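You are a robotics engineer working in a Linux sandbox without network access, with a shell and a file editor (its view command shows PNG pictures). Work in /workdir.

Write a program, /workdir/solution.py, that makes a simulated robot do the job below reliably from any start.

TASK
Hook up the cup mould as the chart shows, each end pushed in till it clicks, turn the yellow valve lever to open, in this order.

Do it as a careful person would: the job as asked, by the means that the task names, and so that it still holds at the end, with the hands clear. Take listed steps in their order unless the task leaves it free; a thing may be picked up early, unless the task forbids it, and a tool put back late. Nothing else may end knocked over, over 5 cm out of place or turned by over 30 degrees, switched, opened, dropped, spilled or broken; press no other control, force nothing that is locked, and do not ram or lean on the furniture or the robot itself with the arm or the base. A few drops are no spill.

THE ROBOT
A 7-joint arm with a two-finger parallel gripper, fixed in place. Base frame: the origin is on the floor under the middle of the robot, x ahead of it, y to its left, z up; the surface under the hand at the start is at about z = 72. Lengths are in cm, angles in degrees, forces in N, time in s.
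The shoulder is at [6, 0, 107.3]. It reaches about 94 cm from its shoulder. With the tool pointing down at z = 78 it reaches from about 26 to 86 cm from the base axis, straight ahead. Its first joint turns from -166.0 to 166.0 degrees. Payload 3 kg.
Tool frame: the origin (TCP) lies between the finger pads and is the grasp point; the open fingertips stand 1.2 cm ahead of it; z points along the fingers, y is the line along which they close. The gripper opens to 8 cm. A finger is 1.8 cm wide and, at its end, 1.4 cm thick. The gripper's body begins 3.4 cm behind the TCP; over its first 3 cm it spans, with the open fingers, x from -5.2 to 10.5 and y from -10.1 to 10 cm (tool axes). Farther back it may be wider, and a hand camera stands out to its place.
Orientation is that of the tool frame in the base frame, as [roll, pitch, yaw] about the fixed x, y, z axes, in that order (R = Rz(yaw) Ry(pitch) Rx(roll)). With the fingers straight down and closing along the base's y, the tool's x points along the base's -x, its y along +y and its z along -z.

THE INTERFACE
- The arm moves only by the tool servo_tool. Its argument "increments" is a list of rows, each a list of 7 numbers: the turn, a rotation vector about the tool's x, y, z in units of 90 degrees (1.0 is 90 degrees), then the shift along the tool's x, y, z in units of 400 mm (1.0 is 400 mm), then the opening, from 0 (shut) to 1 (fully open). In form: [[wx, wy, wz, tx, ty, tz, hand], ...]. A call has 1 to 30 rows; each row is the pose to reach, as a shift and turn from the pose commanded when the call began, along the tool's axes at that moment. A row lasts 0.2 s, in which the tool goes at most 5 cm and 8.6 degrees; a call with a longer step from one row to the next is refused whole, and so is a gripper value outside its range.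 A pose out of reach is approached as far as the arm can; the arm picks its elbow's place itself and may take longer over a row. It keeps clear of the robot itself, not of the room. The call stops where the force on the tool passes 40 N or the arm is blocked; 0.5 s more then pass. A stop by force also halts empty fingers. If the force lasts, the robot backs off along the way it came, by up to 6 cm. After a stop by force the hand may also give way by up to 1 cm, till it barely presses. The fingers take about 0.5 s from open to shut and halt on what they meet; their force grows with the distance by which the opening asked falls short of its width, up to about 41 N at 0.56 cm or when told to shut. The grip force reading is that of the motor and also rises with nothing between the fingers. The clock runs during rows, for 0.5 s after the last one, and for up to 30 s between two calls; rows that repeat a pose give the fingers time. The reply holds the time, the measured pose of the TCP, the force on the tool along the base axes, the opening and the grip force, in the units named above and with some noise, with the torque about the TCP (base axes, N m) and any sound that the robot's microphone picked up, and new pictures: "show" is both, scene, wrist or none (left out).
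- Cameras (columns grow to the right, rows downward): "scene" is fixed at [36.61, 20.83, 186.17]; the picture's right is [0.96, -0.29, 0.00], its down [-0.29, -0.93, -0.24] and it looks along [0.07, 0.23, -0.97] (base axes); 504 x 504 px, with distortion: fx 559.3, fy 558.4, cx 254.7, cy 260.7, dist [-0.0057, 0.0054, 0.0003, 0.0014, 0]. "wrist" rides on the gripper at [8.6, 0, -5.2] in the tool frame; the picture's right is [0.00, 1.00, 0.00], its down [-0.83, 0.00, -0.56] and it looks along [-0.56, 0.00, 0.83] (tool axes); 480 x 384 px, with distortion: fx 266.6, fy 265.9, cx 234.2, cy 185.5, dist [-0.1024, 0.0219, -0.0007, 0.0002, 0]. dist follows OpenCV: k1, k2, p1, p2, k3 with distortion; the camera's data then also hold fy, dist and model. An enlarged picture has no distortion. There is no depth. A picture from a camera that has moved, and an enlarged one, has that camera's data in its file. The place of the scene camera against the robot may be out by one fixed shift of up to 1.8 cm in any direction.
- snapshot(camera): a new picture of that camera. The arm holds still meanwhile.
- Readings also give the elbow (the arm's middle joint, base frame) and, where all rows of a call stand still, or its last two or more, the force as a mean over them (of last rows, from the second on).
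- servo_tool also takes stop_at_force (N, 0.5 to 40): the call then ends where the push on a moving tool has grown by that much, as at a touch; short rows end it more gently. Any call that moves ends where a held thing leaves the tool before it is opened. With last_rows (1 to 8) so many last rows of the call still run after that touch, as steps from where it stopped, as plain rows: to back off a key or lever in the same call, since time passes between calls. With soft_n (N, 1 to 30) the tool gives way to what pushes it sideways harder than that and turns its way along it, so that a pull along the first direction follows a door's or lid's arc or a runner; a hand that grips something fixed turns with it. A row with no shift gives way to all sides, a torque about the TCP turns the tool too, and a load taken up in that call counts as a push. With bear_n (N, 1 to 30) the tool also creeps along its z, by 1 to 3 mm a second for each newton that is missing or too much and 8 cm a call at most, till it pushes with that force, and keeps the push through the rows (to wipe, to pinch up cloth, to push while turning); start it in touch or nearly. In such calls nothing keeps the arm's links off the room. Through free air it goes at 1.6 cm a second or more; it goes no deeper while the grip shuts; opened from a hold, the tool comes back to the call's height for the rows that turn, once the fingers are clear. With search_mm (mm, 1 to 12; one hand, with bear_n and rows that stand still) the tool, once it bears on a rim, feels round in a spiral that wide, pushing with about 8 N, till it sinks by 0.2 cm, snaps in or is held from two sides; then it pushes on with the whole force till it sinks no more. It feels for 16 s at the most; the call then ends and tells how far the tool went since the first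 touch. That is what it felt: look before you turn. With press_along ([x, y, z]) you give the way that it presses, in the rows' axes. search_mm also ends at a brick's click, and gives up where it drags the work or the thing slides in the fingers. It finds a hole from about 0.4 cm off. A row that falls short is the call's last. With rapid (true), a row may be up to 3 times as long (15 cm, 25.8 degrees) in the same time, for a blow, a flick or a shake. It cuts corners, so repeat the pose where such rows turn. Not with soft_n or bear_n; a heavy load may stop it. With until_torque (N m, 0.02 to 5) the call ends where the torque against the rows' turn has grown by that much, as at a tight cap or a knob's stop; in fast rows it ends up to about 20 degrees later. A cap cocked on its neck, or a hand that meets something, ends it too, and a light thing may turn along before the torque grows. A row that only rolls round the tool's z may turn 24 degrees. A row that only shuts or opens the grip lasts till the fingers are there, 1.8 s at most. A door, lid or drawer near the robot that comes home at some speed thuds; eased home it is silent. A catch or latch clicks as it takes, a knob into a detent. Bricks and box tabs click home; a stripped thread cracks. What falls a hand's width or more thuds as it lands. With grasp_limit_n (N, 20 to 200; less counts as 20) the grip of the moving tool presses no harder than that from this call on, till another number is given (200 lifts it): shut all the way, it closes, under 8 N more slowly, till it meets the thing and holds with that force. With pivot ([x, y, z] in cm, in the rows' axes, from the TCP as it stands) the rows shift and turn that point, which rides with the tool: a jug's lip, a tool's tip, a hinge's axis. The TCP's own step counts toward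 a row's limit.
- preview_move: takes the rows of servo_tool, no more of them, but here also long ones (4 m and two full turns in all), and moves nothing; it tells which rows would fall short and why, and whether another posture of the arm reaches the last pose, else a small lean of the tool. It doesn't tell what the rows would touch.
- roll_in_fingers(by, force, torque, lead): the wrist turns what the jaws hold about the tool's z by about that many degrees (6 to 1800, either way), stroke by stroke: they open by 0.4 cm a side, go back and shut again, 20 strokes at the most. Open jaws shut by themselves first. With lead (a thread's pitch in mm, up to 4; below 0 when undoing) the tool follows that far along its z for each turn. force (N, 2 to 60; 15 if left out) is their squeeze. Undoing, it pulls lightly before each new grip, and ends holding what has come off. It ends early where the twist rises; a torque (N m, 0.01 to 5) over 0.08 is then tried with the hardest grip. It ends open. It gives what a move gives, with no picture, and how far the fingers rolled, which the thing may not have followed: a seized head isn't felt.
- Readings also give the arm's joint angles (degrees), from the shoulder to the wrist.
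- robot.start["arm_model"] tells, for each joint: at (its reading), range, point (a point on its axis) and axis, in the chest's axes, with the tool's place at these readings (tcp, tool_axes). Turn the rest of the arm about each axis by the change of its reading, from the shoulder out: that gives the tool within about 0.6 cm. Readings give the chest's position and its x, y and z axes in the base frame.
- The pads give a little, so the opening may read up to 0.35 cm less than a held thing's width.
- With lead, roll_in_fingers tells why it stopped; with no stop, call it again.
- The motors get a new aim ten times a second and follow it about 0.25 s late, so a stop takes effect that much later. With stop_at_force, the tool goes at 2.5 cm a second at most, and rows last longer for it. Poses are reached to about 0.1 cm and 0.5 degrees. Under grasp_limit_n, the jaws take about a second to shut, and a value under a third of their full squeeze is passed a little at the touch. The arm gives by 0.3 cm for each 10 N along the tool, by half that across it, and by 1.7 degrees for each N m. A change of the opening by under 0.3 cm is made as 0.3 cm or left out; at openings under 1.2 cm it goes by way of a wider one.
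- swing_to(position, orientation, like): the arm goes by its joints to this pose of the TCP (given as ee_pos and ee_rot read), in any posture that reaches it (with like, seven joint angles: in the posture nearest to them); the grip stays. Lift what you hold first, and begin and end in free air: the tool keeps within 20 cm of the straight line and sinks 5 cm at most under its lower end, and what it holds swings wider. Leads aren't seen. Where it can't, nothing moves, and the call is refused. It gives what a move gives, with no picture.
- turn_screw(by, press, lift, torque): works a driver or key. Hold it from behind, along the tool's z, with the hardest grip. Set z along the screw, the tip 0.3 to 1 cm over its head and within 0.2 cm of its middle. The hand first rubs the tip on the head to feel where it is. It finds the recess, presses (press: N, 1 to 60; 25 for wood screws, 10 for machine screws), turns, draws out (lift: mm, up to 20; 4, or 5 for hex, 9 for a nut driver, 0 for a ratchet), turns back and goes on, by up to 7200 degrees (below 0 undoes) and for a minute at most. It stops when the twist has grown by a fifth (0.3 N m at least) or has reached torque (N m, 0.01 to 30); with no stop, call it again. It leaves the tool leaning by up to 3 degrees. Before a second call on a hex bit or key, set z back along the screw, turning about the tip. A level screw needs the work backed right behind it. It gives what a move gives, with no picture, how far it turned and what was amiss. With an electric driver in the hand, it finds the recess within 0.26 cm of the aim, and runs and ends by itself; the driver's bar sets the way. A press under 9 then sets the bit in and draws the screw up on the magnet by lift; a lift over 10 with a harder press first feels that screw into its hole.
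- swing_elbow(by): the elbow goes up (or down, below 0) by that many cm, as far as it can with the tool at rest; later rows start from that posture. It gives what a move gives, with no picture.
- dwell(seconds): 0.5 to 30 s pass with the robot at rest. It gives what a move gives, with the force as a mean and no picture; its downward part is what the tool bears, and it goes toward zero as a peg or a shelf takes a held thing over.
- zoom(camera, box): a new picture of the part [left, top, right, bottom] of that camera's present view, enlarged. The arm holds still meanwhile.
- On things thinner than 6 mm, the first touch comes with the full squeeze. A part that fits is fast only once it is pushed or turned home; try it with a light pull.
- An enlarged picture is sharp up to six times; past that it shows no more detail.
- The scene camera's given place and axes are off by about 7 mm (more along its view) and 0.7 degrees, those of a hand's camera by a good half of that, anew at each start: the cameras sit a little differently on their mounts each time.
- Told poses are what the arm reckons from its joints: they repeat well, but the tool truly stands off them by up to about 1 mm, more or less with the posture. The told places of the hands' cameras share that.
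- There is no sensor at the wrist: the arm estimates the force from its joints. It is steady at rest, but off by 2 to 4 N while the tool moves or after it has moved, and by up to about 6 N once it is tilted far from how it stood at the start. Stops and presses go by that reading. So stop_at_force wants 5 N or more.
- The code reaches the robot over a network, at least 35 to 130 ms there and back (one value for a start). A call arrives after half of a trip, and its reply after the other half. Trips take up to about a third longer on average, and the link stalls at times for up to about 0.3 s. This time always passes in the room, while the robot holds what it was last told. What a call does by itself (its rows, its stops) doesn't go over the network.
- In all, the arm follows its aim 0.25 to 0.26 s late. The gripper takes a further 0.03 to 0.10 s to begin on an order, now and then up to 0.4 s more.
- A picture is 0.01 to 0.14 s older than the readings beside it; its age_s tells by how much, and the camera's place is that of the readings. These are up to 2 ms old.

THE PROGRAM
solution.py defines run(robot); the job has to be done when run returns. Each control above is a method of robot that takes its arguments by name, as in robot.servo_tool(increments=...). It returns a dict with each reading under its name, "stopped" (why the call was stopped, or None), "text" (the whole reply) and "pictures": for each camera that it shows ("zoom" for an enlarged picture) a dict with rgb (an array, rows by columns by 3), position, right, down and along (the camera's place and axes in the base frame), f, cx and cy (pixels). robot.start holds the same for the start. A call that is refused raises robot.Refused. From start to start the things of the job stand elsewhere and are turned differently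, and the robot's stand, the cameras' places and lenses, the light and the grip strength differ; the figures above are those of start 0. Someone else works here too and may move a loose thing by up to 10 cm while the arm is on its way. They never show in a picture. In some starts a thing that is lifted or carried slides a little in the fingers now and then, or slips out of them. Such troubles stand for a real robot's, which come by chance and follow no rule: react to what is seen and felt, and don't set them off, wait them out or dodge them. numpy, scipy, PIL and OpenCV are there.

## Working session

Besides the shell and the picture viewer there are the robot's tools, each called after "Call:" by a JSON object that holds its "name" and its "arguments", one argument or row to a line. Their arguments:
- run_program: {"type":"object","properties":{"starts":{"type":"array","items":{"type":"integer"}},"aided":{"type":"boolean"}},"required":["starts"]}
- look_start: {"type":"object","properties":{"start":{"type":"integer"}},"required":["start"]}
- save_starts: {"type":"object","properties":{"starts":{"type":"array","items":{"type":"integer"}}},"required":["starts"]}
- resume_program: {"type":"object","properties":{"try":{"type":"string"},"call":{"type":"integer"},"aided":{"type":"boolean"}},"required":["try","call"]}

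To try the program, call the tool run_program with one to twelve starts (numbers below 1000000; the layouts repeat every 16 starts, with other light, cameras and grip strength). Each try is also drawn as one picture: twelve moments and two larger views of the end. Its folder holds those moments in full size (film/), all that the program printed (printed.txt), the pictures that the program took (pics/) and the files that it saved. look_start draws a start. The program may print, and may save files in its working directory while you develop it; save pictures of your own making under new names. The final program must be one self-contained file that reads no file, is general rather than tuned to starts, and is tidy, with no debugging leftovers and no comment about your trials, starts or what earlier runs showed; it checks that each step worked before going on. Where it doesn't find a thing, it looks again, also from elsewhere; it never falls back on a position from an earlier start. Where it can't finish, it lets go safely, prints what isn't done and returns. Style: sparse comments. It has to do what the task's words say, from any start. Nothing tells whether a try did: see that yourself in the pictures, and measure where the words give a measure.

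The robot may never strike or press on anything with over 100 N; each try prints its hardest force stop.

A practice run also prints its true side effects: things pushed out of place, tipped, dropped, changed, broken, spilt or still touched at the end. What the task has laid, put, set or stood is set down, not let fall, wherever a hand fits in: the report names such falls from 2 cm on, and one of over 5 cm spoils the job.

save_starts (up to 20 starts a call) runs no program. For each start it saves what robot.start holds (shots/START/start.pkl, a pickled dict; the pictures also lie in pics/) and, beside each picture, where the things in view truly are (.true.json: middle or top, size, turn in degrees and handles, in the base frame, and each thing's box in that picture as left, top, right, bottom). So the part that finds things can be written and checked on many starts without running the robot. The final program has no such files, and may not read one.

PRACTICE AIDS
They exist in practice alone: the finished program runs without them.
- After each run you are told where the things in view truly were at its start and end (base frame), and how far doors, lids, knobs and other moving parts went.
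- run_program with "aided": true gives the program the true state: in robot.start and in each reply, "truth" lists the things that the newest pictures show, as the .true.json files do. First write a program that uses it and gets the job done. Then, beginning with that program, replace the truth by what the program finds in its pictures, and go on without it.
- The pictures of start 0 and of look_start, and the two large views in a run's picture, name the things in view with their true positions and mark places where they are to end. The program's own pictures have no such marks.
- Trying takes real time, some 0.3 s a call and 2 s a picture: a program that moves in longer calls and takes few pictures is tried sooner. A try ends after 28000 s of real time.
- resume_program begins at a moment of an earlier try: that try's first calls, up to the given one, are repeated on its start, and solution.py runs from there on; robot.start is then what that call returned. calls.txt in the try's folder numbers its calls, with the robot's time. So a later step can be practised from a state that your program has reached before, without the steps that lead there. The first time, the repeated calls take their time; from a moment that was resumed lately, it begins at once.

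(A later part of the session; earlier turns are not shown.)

```bash
cd /workdir && wc -l src/*.py && cat build.sh && cat src/a_base.py src/b_bench.py
```

```text
  122 src/a_base.py
   89 src/b_bench.py
  204 src/c_see.py
  229 src/d_arm.py
  202 src/e_plan.py
  379 src/f_job.py
 1225 total
#!/bin/bash
cd /workdir && cat src/[a-z]_*.py > sol.py
"""Hooks up the cup mould as its chart shows, then opens the water valve.

Bench frame (cm): the origin is on the table under the valve's axis, x runs
along the row of boxes, y into their fronts, z up. A heading is the angle of a
direction about z, in degrees from x.
"""
import itertools
from dataclasses import dataclass

import cv2
import numpy as np
from scipy import ndimage
from scipy.optimize import least_squares
from scipy.spatial import cKDTree
from scipy.spatial.transform import Rotation

X, Y, Z = np.eye(3)
TABLE_HEIGHT = 72.0

# The equipment, in the bench frame.
FACE, BOX_BACK, BOX_TOP = -3.6, 7.5, 8.0
BOXES = ((-4.3, 8.3), (12.7, 40.3), (44.7, 57.3))
SOCKETS = np.array([[x, FACE, 6.0] for x in (-1, 5, 15, 19.5, 24, 28.5, 33.5, 38, 48, 54)])


def unit(v):
    return np.asarray(v, float) / np.linalg.norm(v)


def turn(axis, degrees):
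    return Rotation.from_rotvec(unit(axis) * np.radians(degrees)).as_matrix()


def direction(heading, pitch=0.0):
    h, p = np.radians([heading, pitch])
    return np.array([np.cos(h) * np.cos(p), np.sin(h) * np.cos(p), np.sin(p)])


def heading_of(d):
    return np.degrees(np.arctan2(d[1], d[0]))


def pitch_of(d):
    return np.degrees(np.arcsin(np.clip(d[2], -1, 1)))


def wrap(angle, about=0.0):
    return (angle - about + 180) % 360 - 180 + about


def blur(image, sigma):
    return cv2.GaussianBlur(image, (0, 0), sigma)


@dataclass
class Frame:
    origin: np.ndarray
    axes: np.ndarray

    def shifted(self, offset, yaw=0.0):
        """Shifted and turned along its own axes."""
        return Frame(self.origin + self.axes @ offset, self.axes @ turn(Z, yaw))

    def raised(self, by):
        return Frame(self.origin + by * Z, self.axes)

    def outside(self, other):
        return Frame(other.origin + other.axes @ self.origin, other.axes @ self.axes)

    def inside(self, other):
        return Frame((self.origin - other.origin) @ other.axes, other.axes.T @ self.axes)


class View:
    """A picture and its camera, in a frame; mount is the camera's error on its mount."""

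    def __init__(self, picture, frame, mount=np.zeros(6)):
        u, _, vt = np.linalg.svd([picture["right"], picture["down"], picture["along"]])
        axes = u @ vt
        self.rgb = picture["rgb"]
        self.place = (picture["position"] + mount[:3] @ axes - frame.origin) @ frame.axes
        self.axes = Rotation.from_rotvec(np.radians(mount[3:])).as_matrix() @ axes @ frame.axes
        self.focal = np.array([picture["f"], picture.get("fy", picture["f"])])
        self.centre = np.array([picture["cx"], picture["cy"]])
        self.dist = np.array(picture.get("dist", np.zeros(5)), float)

    def project(self, points):
        q = (points - self.place) @ self.axes.T
        depth = np.maximum(q[..., 2], 1e-3)
        x, y = np.clip(q[..., 0] / depth, -2, 2), np.clip(q[..., 1] / depth, -2, 2)
        k1, k2, p1, p2, k3 = self.dist
        r2 = x * x + y * y
        capped = np.minimum(r2, 2.0)
        gain = 1 + capped * (k1 + capped * (k2 + capped * k3))
        xd = x * gain + 2 * p1 * x * y + p2 * (r2 + 2 * x * x)
        yd = y * gain + 2 * p2 * x * y + p1 * (r2 + 2 * y * y)
        return np.stack([xd, yd], -1) * self.focal + self.centre

    def rays(self, pixels):
        matrix = np.array([[self.focal[0], 0, self.centre[0]], [0, self.focal[1], self.centre[1]], [0, 0, 1]])
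        flat = cv2.undistortPoints(np.array(pixels, float).reshape(-1, 1, 2), matrix, self.dist)[:, 0]
        rays = np.c_[flat, np.ones(len(flat))] @ self.axes
        return rays / np.linalg.norm(rays, axis=1, keepdims=True)

    def sample(self, image, points):
        """The image's values where a grid of points shows; zero outside the picture."""
        pixels = self.project(points).astype(np.float32)
        return cv2.remap(image, pixels[..., 0], pixels[..., 1], cv2.INTER_LINEAR)

    def pick(self, image, points):
        x, y = np.moveaxis(self.project(points).round().astype(int), -1, 0)
        return image[np.clip(y, 0, image.shape[0] - 1), np.clip(x, 0, image.shape[1] - 1)]

    def shows(self, points):
        """Whether points are in the picture and not behind the fingers."""
        x, y = np.moveaxis((self.project(points) - self.centre) / self.focal, -1, 0)
        ahead = (points - self.place) @ self.axes[2] > 3
        return ahead & (abs(x) < 0.8) & (y > -0.62) & (y < np.where(abs(x) < 0.25, 0.7, 0.24))


def grid(corner, across, down, columns, rows):
    return corner + np.arange(columns)[None, :, None] * across + np.arange(rows)[:, None, None] * down


# Finding the bench

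def contrast(rgb, sigma):
    """Local contrast in brightness, red-green and yellow-blue."""
    r, g, b = np.log(blur(rgb.astype(np.float32), 0.7) + 12).transpose(2, 0, 1)
    channels = np.dstack([(r + g + b) / 3, r - g, (r + g) / 2 - b])
    return np.tanh((channels - blur(channels, sigma)) * 4)


def box_tops(cell):
    """A drawing of the three box tops about x = 26.5, y = 2, and where it holds."""
    half = int(36 / cell)
    x, y, _ = grid(np.array([26.5, 2, 0]) - half * cell * (X + Y), X * cell, Y * cell,
                   2 * half + 1, 2 * half + 1).transpose(2, 0, 1)
    white, dark = (235, 235, 225), (60, 60, 60)
    patches = [(2, 2, 12.6, 11, (110, 118, 122)), (26.5, 1.6, 27.6, 10.2, (140, 142, 145)),
               (51, 2, 12.6, 11, (225, 215, 180)), (2, 6.3, 11.4, 1.8, white), (26.5, 5.2, 13, 1.8, white),
               (-1, -2.3, 3.6, 1.9, (70, 110, 200)), (5, -2.3, 3.6, 1.9, (205, 75, 70)),
               (2, 0, 5.4, 1.8, (225, 190, 50)), (51, 2, 8.3, 3.7, dark)]
    patches += [(socket[0], -2.3, 3.6, 1.9, white) for socket in SOCKETS[2:]]
    drawing = np.full(x.shape + (3,), (130, 122, 105), np.uint8)
    known = np.zeros(x.shape, bool)
    for cx, cy, width, depth, colour in patches:
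        inside = (abs(x - cx) < width / 2) & (abs(y - cy) < depth / 2)
        drawing[inside] = colour
        known |= inside
    drawing[np.hypot(x - 26.5, y - 1.5) < 2.2] = dark
    return drawing, known


def match_bench(picture, frame, reach, yaws, cell):
    """The bench frame that fits the picture best within reach of the frame's own box row, and its score."""
    drawing, known = box_tops(cell)
    pattern = contrast(drawing, 1.6 / cell) * known[..., None]
    half, span = len(pattern) // 2, int(reach / cell)
    middle = np.array([26.5, 2, BOX_TOP])
    size = 2 * (half + span) + 1
    plane = grid(middle - (half + span) * cell * (X + Y), X * cell, Y * cell, size, size)
    view = View(picture, frame)
    seen = cv2.erode(view.sample(np.ones(view.rgb.shape[:2], np.uint8), plane), np.ones((9, 9), np.uint8))
    image = contrast(view.sample(view.rgb, plane), 1.6 / cell) * seen[..., None]
    best = (-np.inf, None)
    for yaw in yaws:
        turned = cv2.warpAffine(pattern, cv2.getRotationMatrix2D((half, half), -yaw, 1), pattern.shape[:2])
        _, score, _, (i, j) = cv2.minMaxLoc(cv2.matchTemplate(image, turned, cv2.TM_CCORR))
        if score > best[0]:
            offset = middle + np.array([i - span, j - span, 0]) * cell - turn(Z, yaw) @ middle
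            best = (score, frame.shifted(offset, yaw))
    return best[1], best[0] / (pattern ** 2).sum()


def find_rings(view):
    """The pixels of the sockets' orange rings near where they should be, by socket."""
    cell, half = 0.05, 56
    radius = np.hypot(*np.mgrid[-30:31, -30:31]) * cell
    pattern = blur((abs(radius - 0.93) < 0.17).astype(np.float32), 2)
    rgb = view.rgb.astype(np.float32)
    orange = (rgb[..., 0] - rgb[..., 2]) / (rgb.sum(2) + 20)
    found = {}
    for k, socket in enumerate(SOCKETS):
        plane = grid(socket - half * cell * (X + Z), X * cell, Z * cell, 2 * half + 1, 2 * half + 1)
        fit = cv2.matchTemplate(view.sample(orange, plane), pattern, cv2.TM_CCOEFF_NORMED)
        _, score, _, (i, j) = cv2.minMaxLoc(fit)
        if score > 0.7 and 0 < min(i, j) and max(i, j) < len(fit) - 1:
            j, i = ndimage.center_of_mass(np.maximum(fit - 0.9 * score, 0))
            found[k] = view.project(plane[30, 30] + cell * (i * X + j * Z))
    return found


def calibrate(pictures, frame):
    """Fits the bench frame and the wrist camera's mount to the socket rings; None if they don't fit."""
    mount = np.zeros(6)
    for _ in range(2):
        rings = [find_rings(View(picture, frame, mount)) for picture in pictures]
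        if sum(map(len, rings)) < 14:
            return None

        def misfit(q):
            bench = frame.shifted(q[:3], q[3])
            errors = [View(picture, bench, q[4:]).project(SOCKETS[list(seen)]) - list(seen.values())
                      for picture, seen in zip(pictures, rings) if seen]
            priors = np.r_[q[4:] / 0.3, (bench.origin[2] - TABLE_HEIGHT) / 0.3] * 0.4
            return np.r_[np.concatenate(errors).ravel(), priors]

        fit = least_squares(misfit, np.r_[np.zeros(4), mount], loss="soft_l1")
        frame, mount = frame.shifted(fit.x[:3], fit.x[3]), fit.x[4:]
    return (frame, mount) if np.median(abs(fit.fun)) < 1.0 else None
```

```bash
cd /workdir && cat src/c_see.py
```

```text
# Seeing colours, plugs and lines

HOSES, LEADS = ("black", "red", "blue"), ("green", "orange")
# Hue, its tolerance and half the usual chroma, with the table taken as white.
HUES = {"red": (-8, 20, 0.36), "orange": (35, 23, 0.27), "brass": (82, 23, 0.2),
        "green": (152, 35, 0.28), "blue": (-123, 25, 0.45)}
PIN_RADIUS = {"green": 0.2, "orange": 0.3}
LENGTH = {"black": 26.6, "red": 33.6, "blue": 32.5, "green": 28.5, "orange": 34.5}
EDGE, TABLE_LEFT, TABLE_RIGHT = -26.5, -33.0, 85.0


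def ramp(x, zero, one):
    return np.clip((x - zero) / (one - zero), 0, 1)


def table_colour(views):
    plane = grid(np.array([0, -22, 0.0]), X * 0.5, Y * 0.5, 110, 32)
    seen = np.concatenate([view.sample(view.rgb, plane).reshape(-1, 3) for view in views]).astype(float)
    seen = seen[seen.min(1) > 20]
    return np.median(seen / seen[:, 1:2], 0) * np.percentile(seen[:, 1], 75)


def colour_maps(rgb, white):
    """For each colour, how surely each pixel has it; "black" takes in all greys."""
    r, g, b = np.log(blur((rgb / white).astype(np.float32), 0.6) + 0.03).transpose(2, 0, 1)
    chroma, hue = np.hypot(r - g, g - b), np.degrees(np.arctan2(g - b, r - g))
    lit = ramp(np.maximum.reduce([r, g, b]), -1.5, -1.1)
    maps = {name: lit * ramp(chroma, 0.6 * half, 1.4 * half) * ramp(abs(wrap(hue - mid)), tol + 4, tol - 4)
            for name, (mid, tol, half) in HUES.items()}
    # Orange turns yellow where it is overexposed.
    maps["orange"] = np.maximum(maps["orange"], (rgb[..., 0] > 248) * ramp(chroma, 0.12, 0.25) * (abs(hue - 60) < 55))
    blue = cv2.dilate(maps["blue"], np.ones((5, 5), np.uint8))
    maps["black"] = ramp(g - b, -0.04, -0.14) * ramp(chroma, 0.42, 0.32) * (1 - blue)
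    return maps


@dataclass
class Plug:
    """The middle of a plug and the way its pin points."""
    centre: np.ndarray
    axis: np.ndarray
    score: float = 0.0

    def at(self, along):
        return self.centre + along * self.axis


def plug_parts(colour):
    """Cable, ferrule, body and pin as cylinders: from, to, radius, and whether it has the line's colour."""
    hose = colour in HOSES
    return ((-9.0, -2.5, 0.35 if hose else 0.24, True), (-2.5, -1.7, 0.55, False),
            (-1.7, 1.1, 0.88, True), (1.1, 2.45, PIN_RADIUS.get(colour, 0.4), False))


def plug_maps(view, colour):
    """The maps of a plug's own colour and of its pin and ferrule."""
    return np.dstack([view.maps[colour], view.maps["brass" if colour in HOSES else "black"]])


def draw_plug(colour, plug, eye, rays, soft):
    """What plug_maps would hold along these rays."""
    offset = eye - plug.centre
    cos = rays @ plug.axis
    sin = np.sqrt(np.maximum(1 - cos ** 2, 1e-3))
    miss = abs(np.cross(rays, plug.axis) @ offset) / sin
    along = (offset @ plug.axis - cos * (rays @ offset)) / sin ** 2
    image = np.zeros((len(rays), 2))
    for start, end, radius, own in plug_parts(colour)[::1 if offset @ plug.axis > 0 else -1]:
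        chord = np.sqrt(np.maximum(radius ** 2 - miss ** 2, 0)) * abs(cos) / sin
        inside = np.minimum(along + chord - start, end - along + chord) * sin
        cover = (ramp(radius - miss, -soft, soft) * ramp(inside, -soft, soft))[:, None]
        image += cover * (np.array([own, not own]) - image)
    return image


def fit_plug(colour, views, guess, prior=None):
    """Moves a drawn plug till it matches the pictures; prior(plug) adds residuals."""
    # A hanging line runs straight for longer.
    rear = -5.5 if guess.axis[2] < -0.7 else -2.0
    side = unit(np.cross(Z, guess.axis))
    up = np.cross(guess.axis, side)
    plug = guess
    for soft in (0.3, 0.12):
        patches = []
        for view in views:
            if not view.shows(plug.centre):
                continue
            scale = view.focal[0] / np.linalg.norm(plug.centre - view.place)
            area = np.zeros(view.rgb.shape[:2], np.uint8)
            ends = view.project(np.array([plug.at(rear), plug.at(1.8)])).round().astype(int).tolist()
            cv2.line(area, *ends, 1, int(scale * 3.2))
            step = max(1, int(scale * soft))
            pixels = np.argwhere(area[::step, ::step])[:, ::-1] * step
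            maps = plug_maps(view, colour)
            maps = (blur(maps, scale * soft / 2) if soft > 0.2 else maps)[pixels[:, 1], pixels[:, 0]]
            others = np.maximum.reduce([view.maps[c] for c in HOSES[1:] + LEADS if c != colour])
            weight = (1 - others[pixels[:, 1], pixels[:, 0]])[:, None] * step / np.sqrt(scale * 10)
            patches.append((view.place, view.rays(pixels), maps, weight))
        if not patches:
            return Plug(plug.centre, plug.axis)

        def moved(q, start=plug):
            return Plug(start.centre + q[:3], unit(start.axis + (q[3] * side + q[4] * up) / 2))

        def misfit(q):
            errors = [(draw_plug(colour, moved(q), eye, rays, soft) - maps) * weight
                      for eye, rays, maps, weight in patches]
            return np.r_[np.concatenate(errors).ravel(), q * 0.02, prior(moved(q)) if prior else []]

        plug = moved(least_squares(misfit, np.zeros(5), method="lm", x_scale=0.3, ftol=1e-4, max_nfev=120).x)
    drawn = np.concatenate([draw_plug(colour, plug, eye, rays, soft) * weight for eye, rays, _, weight in patches])
    seen = np.concatenate([maps * weight for _, _, maps, weight in patches])
    found = (drawn * seen).sum(0) / ((drawn * drawn).sum(0) + 0.3)
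    plug.score = min(found[0], 2 * found[1] if colour in HOSES else 1.0, 1.0)
    return plug


def find_plugs(colour, views, points, pitches, count=1, prior=None):
    """Searches the given places for plugs of one colour, best first."""
    maps = [plug_maps(view, colour) for view in views]
    totals, shown = np.zeros(len(points)), []
    for view, image in zip(views, maps):
        scale = view.focal[0] / np.median(np.linalg.norm(points - view.place, axis=1))
        near = cv2.dilate(blur(image[..., 1], scale * 0.2), np.ones((int(scale * 4) | 1,) * 2, np.uint8))
        shown.append(view.shows(points))
        totals += shown[-1] * view.pick(blur(image[..., 0], scale * 0.45) * ramp(near, -0.2 if colour in HOSES else -2, 0.4), points)
    votes = np.sum(shown, 0)
    best = np.argsort(-totals / (votes + 0.3))[:900]
    bodies = points[best][:, None]
    axes = np.array([direction(h, p) for h in range(0, 360, 10) for p in pitches])
    # Along the axis, across it, and the weights of the two maps there.
    probes = [(s, t, 0.5, -0.3) for s in (-0.9, 0.9) for t in (-0.5, 0.5)]
    probes += [(s, t, -0.3, -0.2) for s in (-0.8, 0.8, 2.0) for t in (-1.4, 1.4)]
    probes += [(-1.9, 0, -0.5, 1), (1.9, 0, -0.5, 0.6), (2.4, 0, -0.5, 0.6), (-3.2, 0, 1, -0.8), (3.6, 0, -0.5, 0)]
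    totals = np.zeros((len(best), len(axes)))
    for view, image, seen in zip(views, maps, shown):
        k = seen[best]
        across = np.cross(axes, bodies[k] - view.place)
        across /= np.linalg.norm(across, axis=2, keepdims=True)
        for s, t, *weights in probes:
            totals[k] += view.pick(image, bodies[k] + s * axes + t * across) @ weights
    totals /= votes[best][:, None] + 0.3
    plugs = []
    for _ in range(count + 1):
        i, j = np.unravel_index(totals.argmax(), totals.shape)
        if totals[i, j] < 0.8:
            break
        plug = fit_plug(colour, views, Plug(bodies[i, 0] + 0.3 * axes[j], axes[j]), prior)
        if plug.score > 0.55 and all(np.linalg.norm(plug.centre - p.centre) > 1.5 for p in plugs):
            plug.score *= totals[i, j]
            plugs.append(plug)
        totals[np.linalg.norm(bodies[:, 0] - bodies[i, 0], axis=1) < 2.5] = 0
    return sorted(plugs, key=lambda p: -p.score)[:count]


def lattice(low, high, step):
    return np.stack(np.meshgrid(*[np.arange(a, b + 1e-6, step) for a, b in zip(low, high)]), -1).reshape(-1, 3)


def lying(weight):
    return lambda plug: weight * np.array([plug.centre[2] - 0.85, 2 * plug.axis[2]])


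def ink(colour, views, points):
    """How surely a colour shows at these places, in the views that see them."""
    shown = np.array([view.shows(points) for view in views])
    values = np.array([view.pick(view.maps[colour], points) for view in views])
    return (values * shown).sum(0) / np.maximum(shown.sum(0), 1)


def trace(colour, views, a, b):
    """The course of a loose line on the table between two plugs."""
    start, end = a.at(-3.0), b.at(-3.0)
    offsets = np.arange(-50, 51) * 0.2
    chord = np.linspace(start, end, 26) * [1, 1, 0] + 0.4 * Z
    points = chord[:, None] + offsets[:, None] * unit(np.cross(Z, end - start))
    gain = ndimage.uniform_filter1d(ink(colour, views, points) * (points[..., 1] < FACE - 0.3), 3, axis=1)
    bend = 0.6 * (offsets[:, None] - offsets) ** 2
    totals = [-offsets ** 2]
    for row in gain[1:]:
        totals.append(row + (totals[-1] - bend).max(1))
    path = [np.argmax(totals[-1] - offsets ** 2)]
    for total in totals[-2::-1]:
        path.append(np.argmax(total - bend[path[-1]]))
    course = points[np.arange(len(chord)), path[::-1]]
    return ndimage.zoom(course, (4, 1), order=1)


def read_chart(view):
    """The colour of the chart's dot for each socket, or None."""
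    cell, up = 0.1, direction(90, 60)
    plane = grid(np.array([7, 11.75, 8]) + 12 * up, X * cell, up * cell, 390, 60)
    rgb = view.sample(view.rgb, plane).astype(np.float32)
    rgb /= np.maximum(np.percentile(rgb, 70, axis=(0, 1)), 1)
    dots = cv2.morphologyEx((rgb.min(2) < 0.62).astype(np.uint8), cv2.MORPH_OPEN,
                            cv2.getStructuringElement(cv2.MORPH_ELLIPSE, (11, 11)))
    labels, count = ndimage.label(dots)
    inks = {"black": (1, 1, 1), "red": (1, 0.33, 0.3), "blue": (0.35, 0.55, 1),
            "green": (0.45, 1, 0.57), "orange": (1, 0.55, 0.24)}
    order = np.argsort([x for _, x in ndimage.center_of_mass(dots, labels, range(1, count + 1))])
    colours = [max(inks, key=lambda name: unit(inks[name]) @ np.median(rgb[labels == k + 1], 0)) for k in order]
    return colours if sorted(colours) == sorted(2 * list(inks)) else None
```

```bash
cd /workdir && cat src/d_arm.py
```

```text
# Moving

SHOULDER = np.array([6, 0, 107.3])
CLEAR_HEIGHT = 14.0
COMFORT = 18.0
NUDGES = np.array([[0] * 7] + [[a, 0, -a, 0, b, 0, -b] for a, b in ((14, 0), (-14, 0), (0, 14), (0, -14))])
STAND = np.array([[-30, -21, 69], [15, 21, 75]])
# Points on the gripper's body, its camera and the wrist, in the tool frame.
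HAND = np.concatenate([lattice(*block) for block in (
    ((-1.7, -10.2, -4.25), (1.7, 10.2, -3.4), 0.85), ((-2.55, -10.2, -8.4), (2.55, 10.2, -5.0), 0.85),
    ((-5.3, -3.4, -8.1), (-2.7, 3.4, -4.7), 0.85), ((2.4, -1.7, -8.4), (10.9, 1.7, -5.0), 0.85),
    ((-4, -4, -24), (4, 4, -12), 4))])


class Trouble(Exception):
    """A step didn't work."""


def upright(place, heading, tilt=0.0):
    """A tool pose with the camera behind the heading and the fingers tilted towards it."""
    x, z = -direction(heading, tilt), direction(heading, tilt - 90)
    return Frame(np.array(place, float), np.column_stack([x, np.cross(z, x), z]))


def meets_body(pose):
    """Whether the hand or wrist would touch the robot's stand or its first link; the pose is in the base frame."""
    points = HAND @ pose.axes.T + pose.origin
    wrist = pose.shifted(-28 * Z).origin - SHOULDER
    return np.hypot(*wrist[:2]) < 14.5 or ((points > STAND[0]) & (points < STAND[1])).all(1).any()


class Joints:
    """The arm's kinematics, in the base frame."""

    def __init__(self, start):
        model, chest = start["arm_model"], start["chest position"]
        self.at, self.range = np.array(model["at"]), np.array(model["range"])
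        self.points, self.axes = np.add(model["point"], chest), np.array(model["axis"])
        self.tool = Frame(np.add(model["tcp"], chest), np.transpose(model["tool_axes"]))

    def solve(self, angles, pose, rounds):
        """Moves each row of joint angles to the pose; also tells which of them got there."""
        for _ in range(rounds):
            vectors = self.axes * np.radians(angles - self.at)[..., None]
            turns = Rotation.from_rotvec(vectors.reshape(-1, 3)).as_matrix().reshape(-1, 7, 3, 3)
            shift, link, points, axes = 0.0, np.tile(np.eye(3), (len(angles), 1, 1)), [], []
            for k in range(7):
                points.append(shift + link @ self.points[k])
                axes.append(link @ self.axes[k])
                link = link @ turns[:, k]
                shift = points[k] - link @ self.points[k]
            tip = shift + link @ self.tool.origin
            twist = Rotation.from_matrix(pose.axes @ self.tool.axes.T @ link.transpose(0, 2, 1)).as_rotvec()
            error = np.c_[(pose.origin - tip) / 100, twist][..., None]
            jacobian = np.dstack([np.cross(axes, tip - points) / 100, axes]).transpose(1, 2, 0)
            back = jacobian.transpose(0, 2, 1)
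            change = np.degrees(back @ np.linalg.solve(jacobian @ back + 1e-4 * np.eye(6), error))[..., 0]
            angles = angles + change / np.maximum(abs(change).max(1, keepdims=True) / 30, 1)
        return angles, np.linalg.norm(error, axis=(1, 2)) < 0.01

    def margins(self, angles):
        return np.minimum(angles - self.range[:, 0], self.range[:, 1] - angles)

    def postures(self, pose):
        """Various joint angles for a pose, with the elbow more or less up."""
        bearing = heading_of(pose.origin - SHOULDER)
        seeds = [[bearing - swivel, 15, swivel, 135, wrist, 30, roll]
                 for swivel in range(-60, 61, 20) for wrist in (-120, -60, 0, 60, 120) for roll in (-150, -45, 60)]
        angles, solved = self.solve(np.array(seeds), pose, 12)
        return angles[solved]

    def route(self, starts, poses):
        """Joint angles along the poses that keep off the joints' ends (a beam search), or None."""
        paths, costs = np.array(starts, float)[:, None], np.zeros(len(starts))
        for pose in poses:
            paths, costs = np.repeat(paths, len(NUDGES), 0), np.repeat(costs, len(NUDGES))
            if not len(paths):
                break
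            angles, solved = self.solve(paths[:, -1] + np.resize(NUDGES, paths[:, -1].shape), pose, 3)
            margins, motion = self.margins(angles), abs(angles - paths[:, -1]).max(1)
            costs += np.exp(-margins.clip(0) / 8).sum(1) + (angles[:, 2] / 200) ** 2 + (motion / 100) ** 2
            order = np.argsort(costs)
            order = order[(solved & (margins.min(1) > 1.5) & (motion < 40))[order]]
            keep = order[np.sort(np.unique(angles[order, ::2] // 20, axis=0, return_index=True)[1])[:30]]
            paths, costs = np.concatenate([paths[keep], angles[keep, None]], 1), costs[keep]
        return paths[0, 1:] if len(paths) else None


class Arm:
    """The robot, with its poses in the bench frame."""

    def __init__(self, robot, bench):
        self.robot, self.bench, self.joints = robot, bench, Joints(robot.start)
        self.reply, self.opening = robot.start, 8.0

    @property
    def tool(self):
        axes = Rotation.from_euler("xyz", self.reply["ee_rot"], degrees=True).as_matrix()
        return Frame(np.array(self.reply["ee_pos"], float), axes)

    @property
    def pose(self):
        return self.tool.inside(self.bench)

    @property
    def shoulder(self):
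        return (SHOULDER - self.bench.origin) @ self.bench.axes

    @property
    def angles(self):
        return np.array(self.reply["joint angles"], float)

    @property
    def width(self):
        return self.reply["gripper_width"]

    def heard(self, sound):
        return any(line.startswith("heard") and sound in line for line in self.reply["text"].splitlines())

    def coordinates(self, pose):
        """Place, lean and heading; the heading is counted within the last joint's range."""
        lean = np.cross(-Z, pose.axes[:, 2])
        lean *= np.arccos(np.clip(-pose.axes[2, 2], -1, 1)) / max(np.linalg.norm(lean), 1e-9)
        heading = heading_of(Rotation.from_rotvec(-lean).apply(-pose.axes[:, 0]))
        return np.r_[pose.origin, np.degrees(lean[:2]), wrap(heading, heading_of(pose.origin - self.shoulder) + 45)]

    def steps(self, poses, step, angle, start=None):
        way, a = [], self.coordinates(start or self.pose)
        for b in map(self.coordinates, poses):
            turning = np.linalg.norm(b[3:5] - a[3:5]) + abs(b[5] - a[5])
            count = int(max(np.linalg.norm(b[:3] - a[:3]) / step, turning / angle)) + 1
            for q in np.linspace(a, b, count + 1)[1:]:
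                lean = Rotation.from_rotvec(np.radians([q[3], q[4], 0])).as_matrix()
                way.append(Frame(q[:3], lean @ upright(q[:3], q[5]).axes))
            a = b
        return way

    def rows(self, way):
        here = self.pose
        return [np.r_[Rotation.from_matrix(step.axes).as_rotvec() / (np.pi / 2), step.origin / 40,
                      self.opening / 8].tolist() for step in (pose.inside(here) for pose in way)]

    def reaches(self, poses):
        way = self.steps(poses, 12, 22)
        keep = np.unique(np.linspace(0, len(way) - 1, 30).round().astype(int))
        try:
            return "fall short" not in self.robot.preview_move(increments=self.rows([way[k] for k in keep]))["text"]
        except self.robot.Refused:
            return False

    def move(self, *poses, step=4.5, angle=8.0, **options):
        """Goes through the poses; tells whether it got to the last one."""
        way = self.steps(poses, step, angle)
        while way:
            part, way = way[:29], way[29:]
            self.reply = self.robot.servo_tool(increments=self.rows(part + part[-1:]), **options)
            off = part[-1].inside(self.pose)
            if self.reply["stopped"] or np.linalg.norm(off.origin) > 1.0 or np.trace(off.axes) < 2.995:
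                return False
            way = way and self.steps(way[:1], 4.9, 8.5) + way[1:]
        return True

    def stay(self, rows, **options):
        self.reply = self.robot.servo_tool(increments=[[0.0] * 6 + [self.opening / 8]] * rows, **options)

    def grip(self, opening):
        self.opening = opening
        self.stay(3)

    def neutral(self, place):
        """An easy pose high over a place."""
        place = np.array([place[0], max(place[1], -22), 22])
        return upright(place, heading_of(place - self.shoulder))

    def way(self, poses):
        """Poses at even steps along a way, in the base frame."""
        return [step.outside(self.bench) for step in poses[:1] + self.steps(poses[1:], 6, 14, poses[0])]

    def rate(self, approach, onward):
        """The joints' margin on the way to a grasp and on from it, and poses with angles that lead to over it."""
        way, count = self.way(approach + onward), len(self.way(approach[:-1]))
        angles = None if any(map(meets_body, way)) else self.joints.route(self.joints.postures(way[0]), way)
        return (0, None) if angles is None else (self.joints.margins(angles).min(), list(zip(way, angles))[:count])

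    def swing(self, goal, angles):
        """Goes by the joints to a pose in the base frame; tells whether it got there."""
        try:
            self.reply = self.robot.swing_to(
                position=goal.origin.tolist(), like=np.clip(angles, *self.joints.range.T).tolist(),
                orientation=Rotation.from_matrix(goal.axes).as_euler("xyz", degrees=True).tolist())
        except self.robot.Refused:
            return self.move(goal.inside(self.bench))
        return not self.reply["stopped"]

    def glide(self, path):
        """Follows poses with their joint angles, in swings short enough to stay on the way."""
        for (pose, angles), after in itertools.zip_longest(path, path[1:]):
            if after is None or abs(after[1] - self.angles).max() > 22 or np.linalg.norm(after[0].origin - self.tool.origin) > 13:
                if not self.swing(pose, angles):
                    return False
        return True

    def steer(self, poses):
        """Goes through the poses with the joints kept off their ends."""
        way = self.way([self.pose] + poses)[1:]
        angles = self.joints.route([self.angles], way)
        return self.move(*poses) if angles is None else self.glide(list(zip(way, angles)))

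    def travel(self, pose, opening):
        """Goes there over the top of the boxes, with an empty hand, first untwisting the arm if need be."""
        if self.pose.origin[2] < CLEAR_HEIGHT:
            x, y, _ = self.pose.origin
            self.move(Frame(np.array([x, max(y, -24), CLEAR_HEIGHT]), self.pose.axes))
        self.opening = opening
        if abs(self.angles[2]) > 50 or abs(self.angles[4]) > 80:
            rest = self.neutral([self.pose.origin[0], -20])
            self.move(Frame(rest.origin, self.pose.axes))
            rest = rest.outside(self.bench)
            self.swing(rest, np.array([heading_of(rest.origin - SHOULDER), 0, 0, 135, 0, 45, 0]))
        return self.move(pose.raised(max(CLEAR_HEIGHT - pose.origin[2], 0)), pose)

    def enter(self, path):
        self.travel(self.neutral(path[0][0].inside(self.bench).origin), 8.0)
        return self.swing(*path[0]) and self.glide(path[1:])

    def picture(self, camera="wrist"):
        return self.robot.snapshot(camera=camera)["pictures"][camera]
```

```bash
cd /workdir && cat src/e_plan.py
```

```text
# Planning grasps

READY, SEATED = -3.4 * Y, -1.1 * Y
# About where a line's free plug hangs once the other is in: y, z and pitch.
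HANGING = {"black": (-30, -2, -32), "red": (-33, -8, -58), "blue": (-33, -7, -54),
           "green": (-30, -4, -52), "orange": (-31, -10.7, -78)}


@dataclass
class Line:
    """A hose or lead that isn't hooked up: its free plugs, and its course on the table."""
    colour: str
    plugs: list
    course: np.ndarray

    def beads(self):
        """Spheres (x, y, z, radius) that cover it."""
        spheres = [np.r_[plug.at(s), radius] for plug in self.plugs
                   for s, radius in ((-2.1, 0.55), (-1.1, 0.92), (-0.3, 0.92), (0.5, 0.92), (1.6, 0.4), (2.2, 0.4))]
        return np.vstack([np.c_[self.course, np.full(len(self.course), 0.38)], *spheres])


@dataclass
class Grasp:
    """The tool's pose and opening, and the plug as it then lies in the tool's frame."""
    pose: Frame
    opening: float
    held: Plug
    cost: float

    def back(self, by):
        """The pose drawn back, upwards as far as the jaws let it."""
        up = unit(self.pose.axes[2] * [1, 0, 1])
        return self.pose.shifted(by * unit(up - Z))

    def approach(self):
        """A pose high up, one that overlooks the plug, and the grasp."""
        hover = self.back(5.9)
        return [Frame(np.array([hover.origin[0], max(hover.origin[1], -22), 19]), hover.axes), hover, self.pose]

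    def on(self, plug, before):
        """The same grasp on a plug that isn't quite where it was before."""
        axes = rotation_between(before.axis, plug.axis) @ self.pose.axes
        return Grasp(Frame(plug.centre - axes @ self.held.centre, axes), self.opening, self.held, self.cost)


@dataclass
class Plan:
    """A grasp on a plug and the way on from there."""
    plug: Plug
    grasp: Grasp
    way: list
    cost: float


def rotation_between(a, b):
    return Rotation.align_vectors([b], [a])[0].as_matrix()


def holding(held, centre, axis, roll=0.0):
    """The tool pose that puts a plug, held by its sides, at this place."""
    def basis(along, across):
        normal = unit(np.cross(along, across))
        return np.column_stack([along, np.cross(normal, along), normal])

    jaws = turn(axis, roll) @ np.cross(Z, axis) * -np.sign(held.axis[0])
    axes = basis(axis, jaws) @ basis(held.axis, Y).T
    return Frame(centre - axes @ held.centre, axes)


def hanging(colour, anchor):
    y, z, pitch = HANGING[colour]
    return Plug(np.array([anchor[0], y, z]), direction(-90, pitch), 1.0)


def hangs(plug):
    return plug.centre[1] < EDGE - 1 or plug.centre[2] > 3.5


def side_grasps(plug):
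    """Grasps that leave the pin free: the camera behind the plug or ahead of it, the fingers leaning to the pin."""
    if hangs(plug):
        ways = [(ahead, lean, roll, abs(lean - 22) / 8 + abs(roll) / 15) for ahead in (1, -1)
                for lean in (12, 22, 30, 36, 42) for roll in range(-60, 61, 10) if ahead > 0 or lean < 40]
    else:
        ways = [(-1, 12, 0, 0), (-1, 23, 0, 1.5), (-1, 2, 0, 2), (1, 12, 0, 3), (1, 23, 0, 4)]
    for ahead, lean, roll, cost in ways:
        sin, cos = np.sin(np.radians(lean)), np.cos(np.radians(lean))
        axis = np.array([ahead * cos, 0, sin])
        depth = 0.5 if hangs(plug) else 1.2 - (0.68 - 0.9 * sin) / cos
        held = Plug(depth * Z + 0.4 * axis, axis)
        yield Grasp(holding(held, plug.centre, plug.axis, roll), 4.4 if hangs(plug) else 2.7, held, cost)


def end_grasps(plug):
    """Grasps on the two shoulders of the body, which fit close to the boxes and between other lines."""
    for side, tilt in itertools.product((1, -1), (15, 25, 35, 0, -15)):
        heading = heading_of(plug.axis)
        axes = rotation_between(direction(heading), plug.axis) @ upright(Z, heading - 90 * side, tilt).axes
        held = Plug(1.68 * Z + 0.3 * side * Y, side * Y)
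        facing = direction(heading - 90 * side)[1]
        yield Grasp(Frame(plug.centre - axes @ held.centre, axes), 4.2, held, 2 + abs(tilt - 15) / 10 - 2 * facing)


class Room:
    """What stands in the hand's way: boxes, table, the plugs that are in, and loose lines."""

    def __init__(self, filled, loops, lines, failed):
        blocks = [((a, FACE, 0), (b, BOX_BACK, BOX_TOP)) for a, b in BOXES]
        blocks += [((-0.8, -0.8, 8), (4.8, 0.8, 11.3)), ((24.2, -0.8, 8), (28.8, 3.8, 9.3)),
                   ((TABLE_LEFT, EDGE, -6), (TABLE_RIGHT, 30, 0))]
        blocks += [(SOCKETS[k] - (0.9, 4.0, 0.9), SOCKETS[k] + (0.9, 0, 0.9)) for k in filled]
        self.low, self.high = np.array(blocks, float).transpose(1, 0, 2)
        self.loops, self.lines, self.failed = loops, lines, failed
        self.beads = np.vstack([line.beads() for line in lines] + [[0, 0, -99, 0]])

    def gap(self, points, pose):
        points = points @ pose.axes.T + pose.origin
        near = ((self.low < points.max(0) + 1) & (self.high > points.min(0) - 1)).all(1)
        return np.maximum(self.low[near] - points[:, None], points[:, None] - self.high[near]).max(2).min(initial=1)

    def admits(self, pose, opening, margin=0.0):
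        """Whether the hand fits there."""
        if any(np.linalg.norm(off.origin) < 0.7 and np.trace(off.axes) > 2.99 for off in map(pose.inside, self.failed)):
            return False
        tips = lattice((-0.9, 0, -2.2), (0.9, 1.7, 1.2), 0.85) + [0, opening / 2, 0]
        fingers = np.vstack([tips, tips * [1, -1, 1]])
        if self.gap(fingers, pose) < 0.03 or self.gap(HAND, pose) < 0.35 + margin:
            return False
        x, y, z = ((self.beads[:, :3] - pose.origin) @ pose.axes).T
        outside = np.array([abs(x) - 0.9 - margin, abs(y) - opening / 2 - 1.5 - margin, z - 1.2])
        return (np.linalg.norm(np.maximum(outside, 0), axis=0) > self.beads[:, 3]).all()

    def in_loop(self, point):
        return any(SOCKETS[a, 0] - 2 < point[0] < SOCKETS[b, 0] + 2 and point[1] > -19 for a, b in self.loops)

    def grasps(self, plug, kinds, margin=0.0):
        return (grasp for kind in kinds for grasp in kind(plug) if self.admits(grasp.pose, grasp.opening, margin))

    def grasps_for(self, plug, socket, margin=0.0):
        """The grasps with which the hand also fits at the socket."""
        return (grasp for grasp in self.grasps(plug, (side_grasps,), margin)
                if self.gap(HAND, holding(grasp.held, socket + SEATED, Y)) > 0.35)


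def lies_on(top, bottom, views):
    """Whether one line crosses over another."""
    distance, _ = cKDTree(bottom.course[:, :2]).query(top.course[:, :2])
    crossing = top.course[distance < 0.35] * [1, 1, 0] + 0.8 * Z
    return len(crossing) > 0 and ink(top.colour, views, crossing).sum() > ink(bottom.colour, views, crossing).sum()


def first_way(colour, grasp, socket):
    """Lifts a whole line clear of the others and lowers it with its free end over the table's edge."""
    top, x = LENGTH[colour] + 3, socket[0]
    stops = [(x, -17, top), (x, -17, 9), socket + READY + 2 * Z, socket + READY]
    return [grasp.pose.raised(top)] + [holding(grasp.held, np.array(stop, float), Y) for stop in stops]


def second_way(grasp, plug, anchor, socket):
    """Leads the free plug round in an arc about the line's other end, to before its socket."""
    side = np.sign(socket[0] - anchor[0])
    hub = (anchor + READY) * [1, 1, 0]
    rear = plug.at(-2.5) * [1, 1, 0] - hub
    start = [min(np.linalg.norm(rear), 21), wrap(heading_of(rear), -90), wrap(heading_of(plug.axis), -90)]
    end = [abs(socket[0] - anchor[0]), -90 + 90 * side, -90 + 180 * side]
    dip = max(pitch_of(grasp.held.axis) - 10, 0)
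    way = []
    for t in np.linspace(0.1, 1, 7):
        radius, bearing, heading = np.array(start) * (1 - t) + np.array(end) * t
        centre = hub + radius * direction(bearing) + 2.5 * (1 - t) * direction(heading) + 9.5 * Z
        centre[1] = min(centre[1], hub[1])
        way.append(holding(grasp.held, centre, direction(heading, -dip)))
    return way + [holding(grasp.held, socket + READY, Y)]


def way_to(colour, grasp, plug, anchor, socket):
    rest = first_way(colour, grasp, socket) if anchor is None else second_way(grasp, plug, anchor, socket)
    return [grasp.back(2)] + rest


def new_places(line, plug, room, sooner, shoulder):
    """Yields ways to lay one plug of a loose line, each with its cost, cheapest first."""
    spots = lattice((TABLE_LEFT + 8, EDGE + 3, 0.85), (TABLE_RIGHT - 8, FACE - 3, 0.85), 1.0)
    far = next(p for p in line.plugs if p is not plug).centre * [1, 1, 0] + 0.85 * Z
    span = np.linalg.norm(plug.centre - far)
    slack = np.linalg.norm(spots - far, axis=1) - span
    spots = spots[(slack > -0.7) & (slack < 22) & (np.linalg.norm(spots - plug.centre, axis=1) > 2)]
    axes = (spots - far) / np.linalg.norm(spots - far, axis=1, keepdims=True)
    turns = wrap(heading_of(axes.T) - heading_of(plug.centre - far))
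    costs = (0.15 * np.linalg.norm(spots - plug.centre, axis=1) + 0.03 * abs(turns)
             + 1.5 * np.maximum(EDGE + 6 - spots[:, 1], 0)
             + 2 * np.maximum(np.linalg.norm((spots - shoulder)[:, :2], axis=1) - 75, 0))
    courses = spots[:, None] - np.linspace(-2, span + 2, 40)[:, None] * axes[:, None]
    for other in room.lines:
        apart = cKDTree(other.beads()[:, :2]).query(courses[..., :2])[0].min(1)
        costs += ramp(apart, 2.5, 1.0) * (40 if other.colour in sooner else 2)
    for k in np.argsort(costs):
        if abs(turns[k]) < 70:
            yield costs[k], Plug(spots[k], direction(heading_of(plug.axis) + turns[k]))
```

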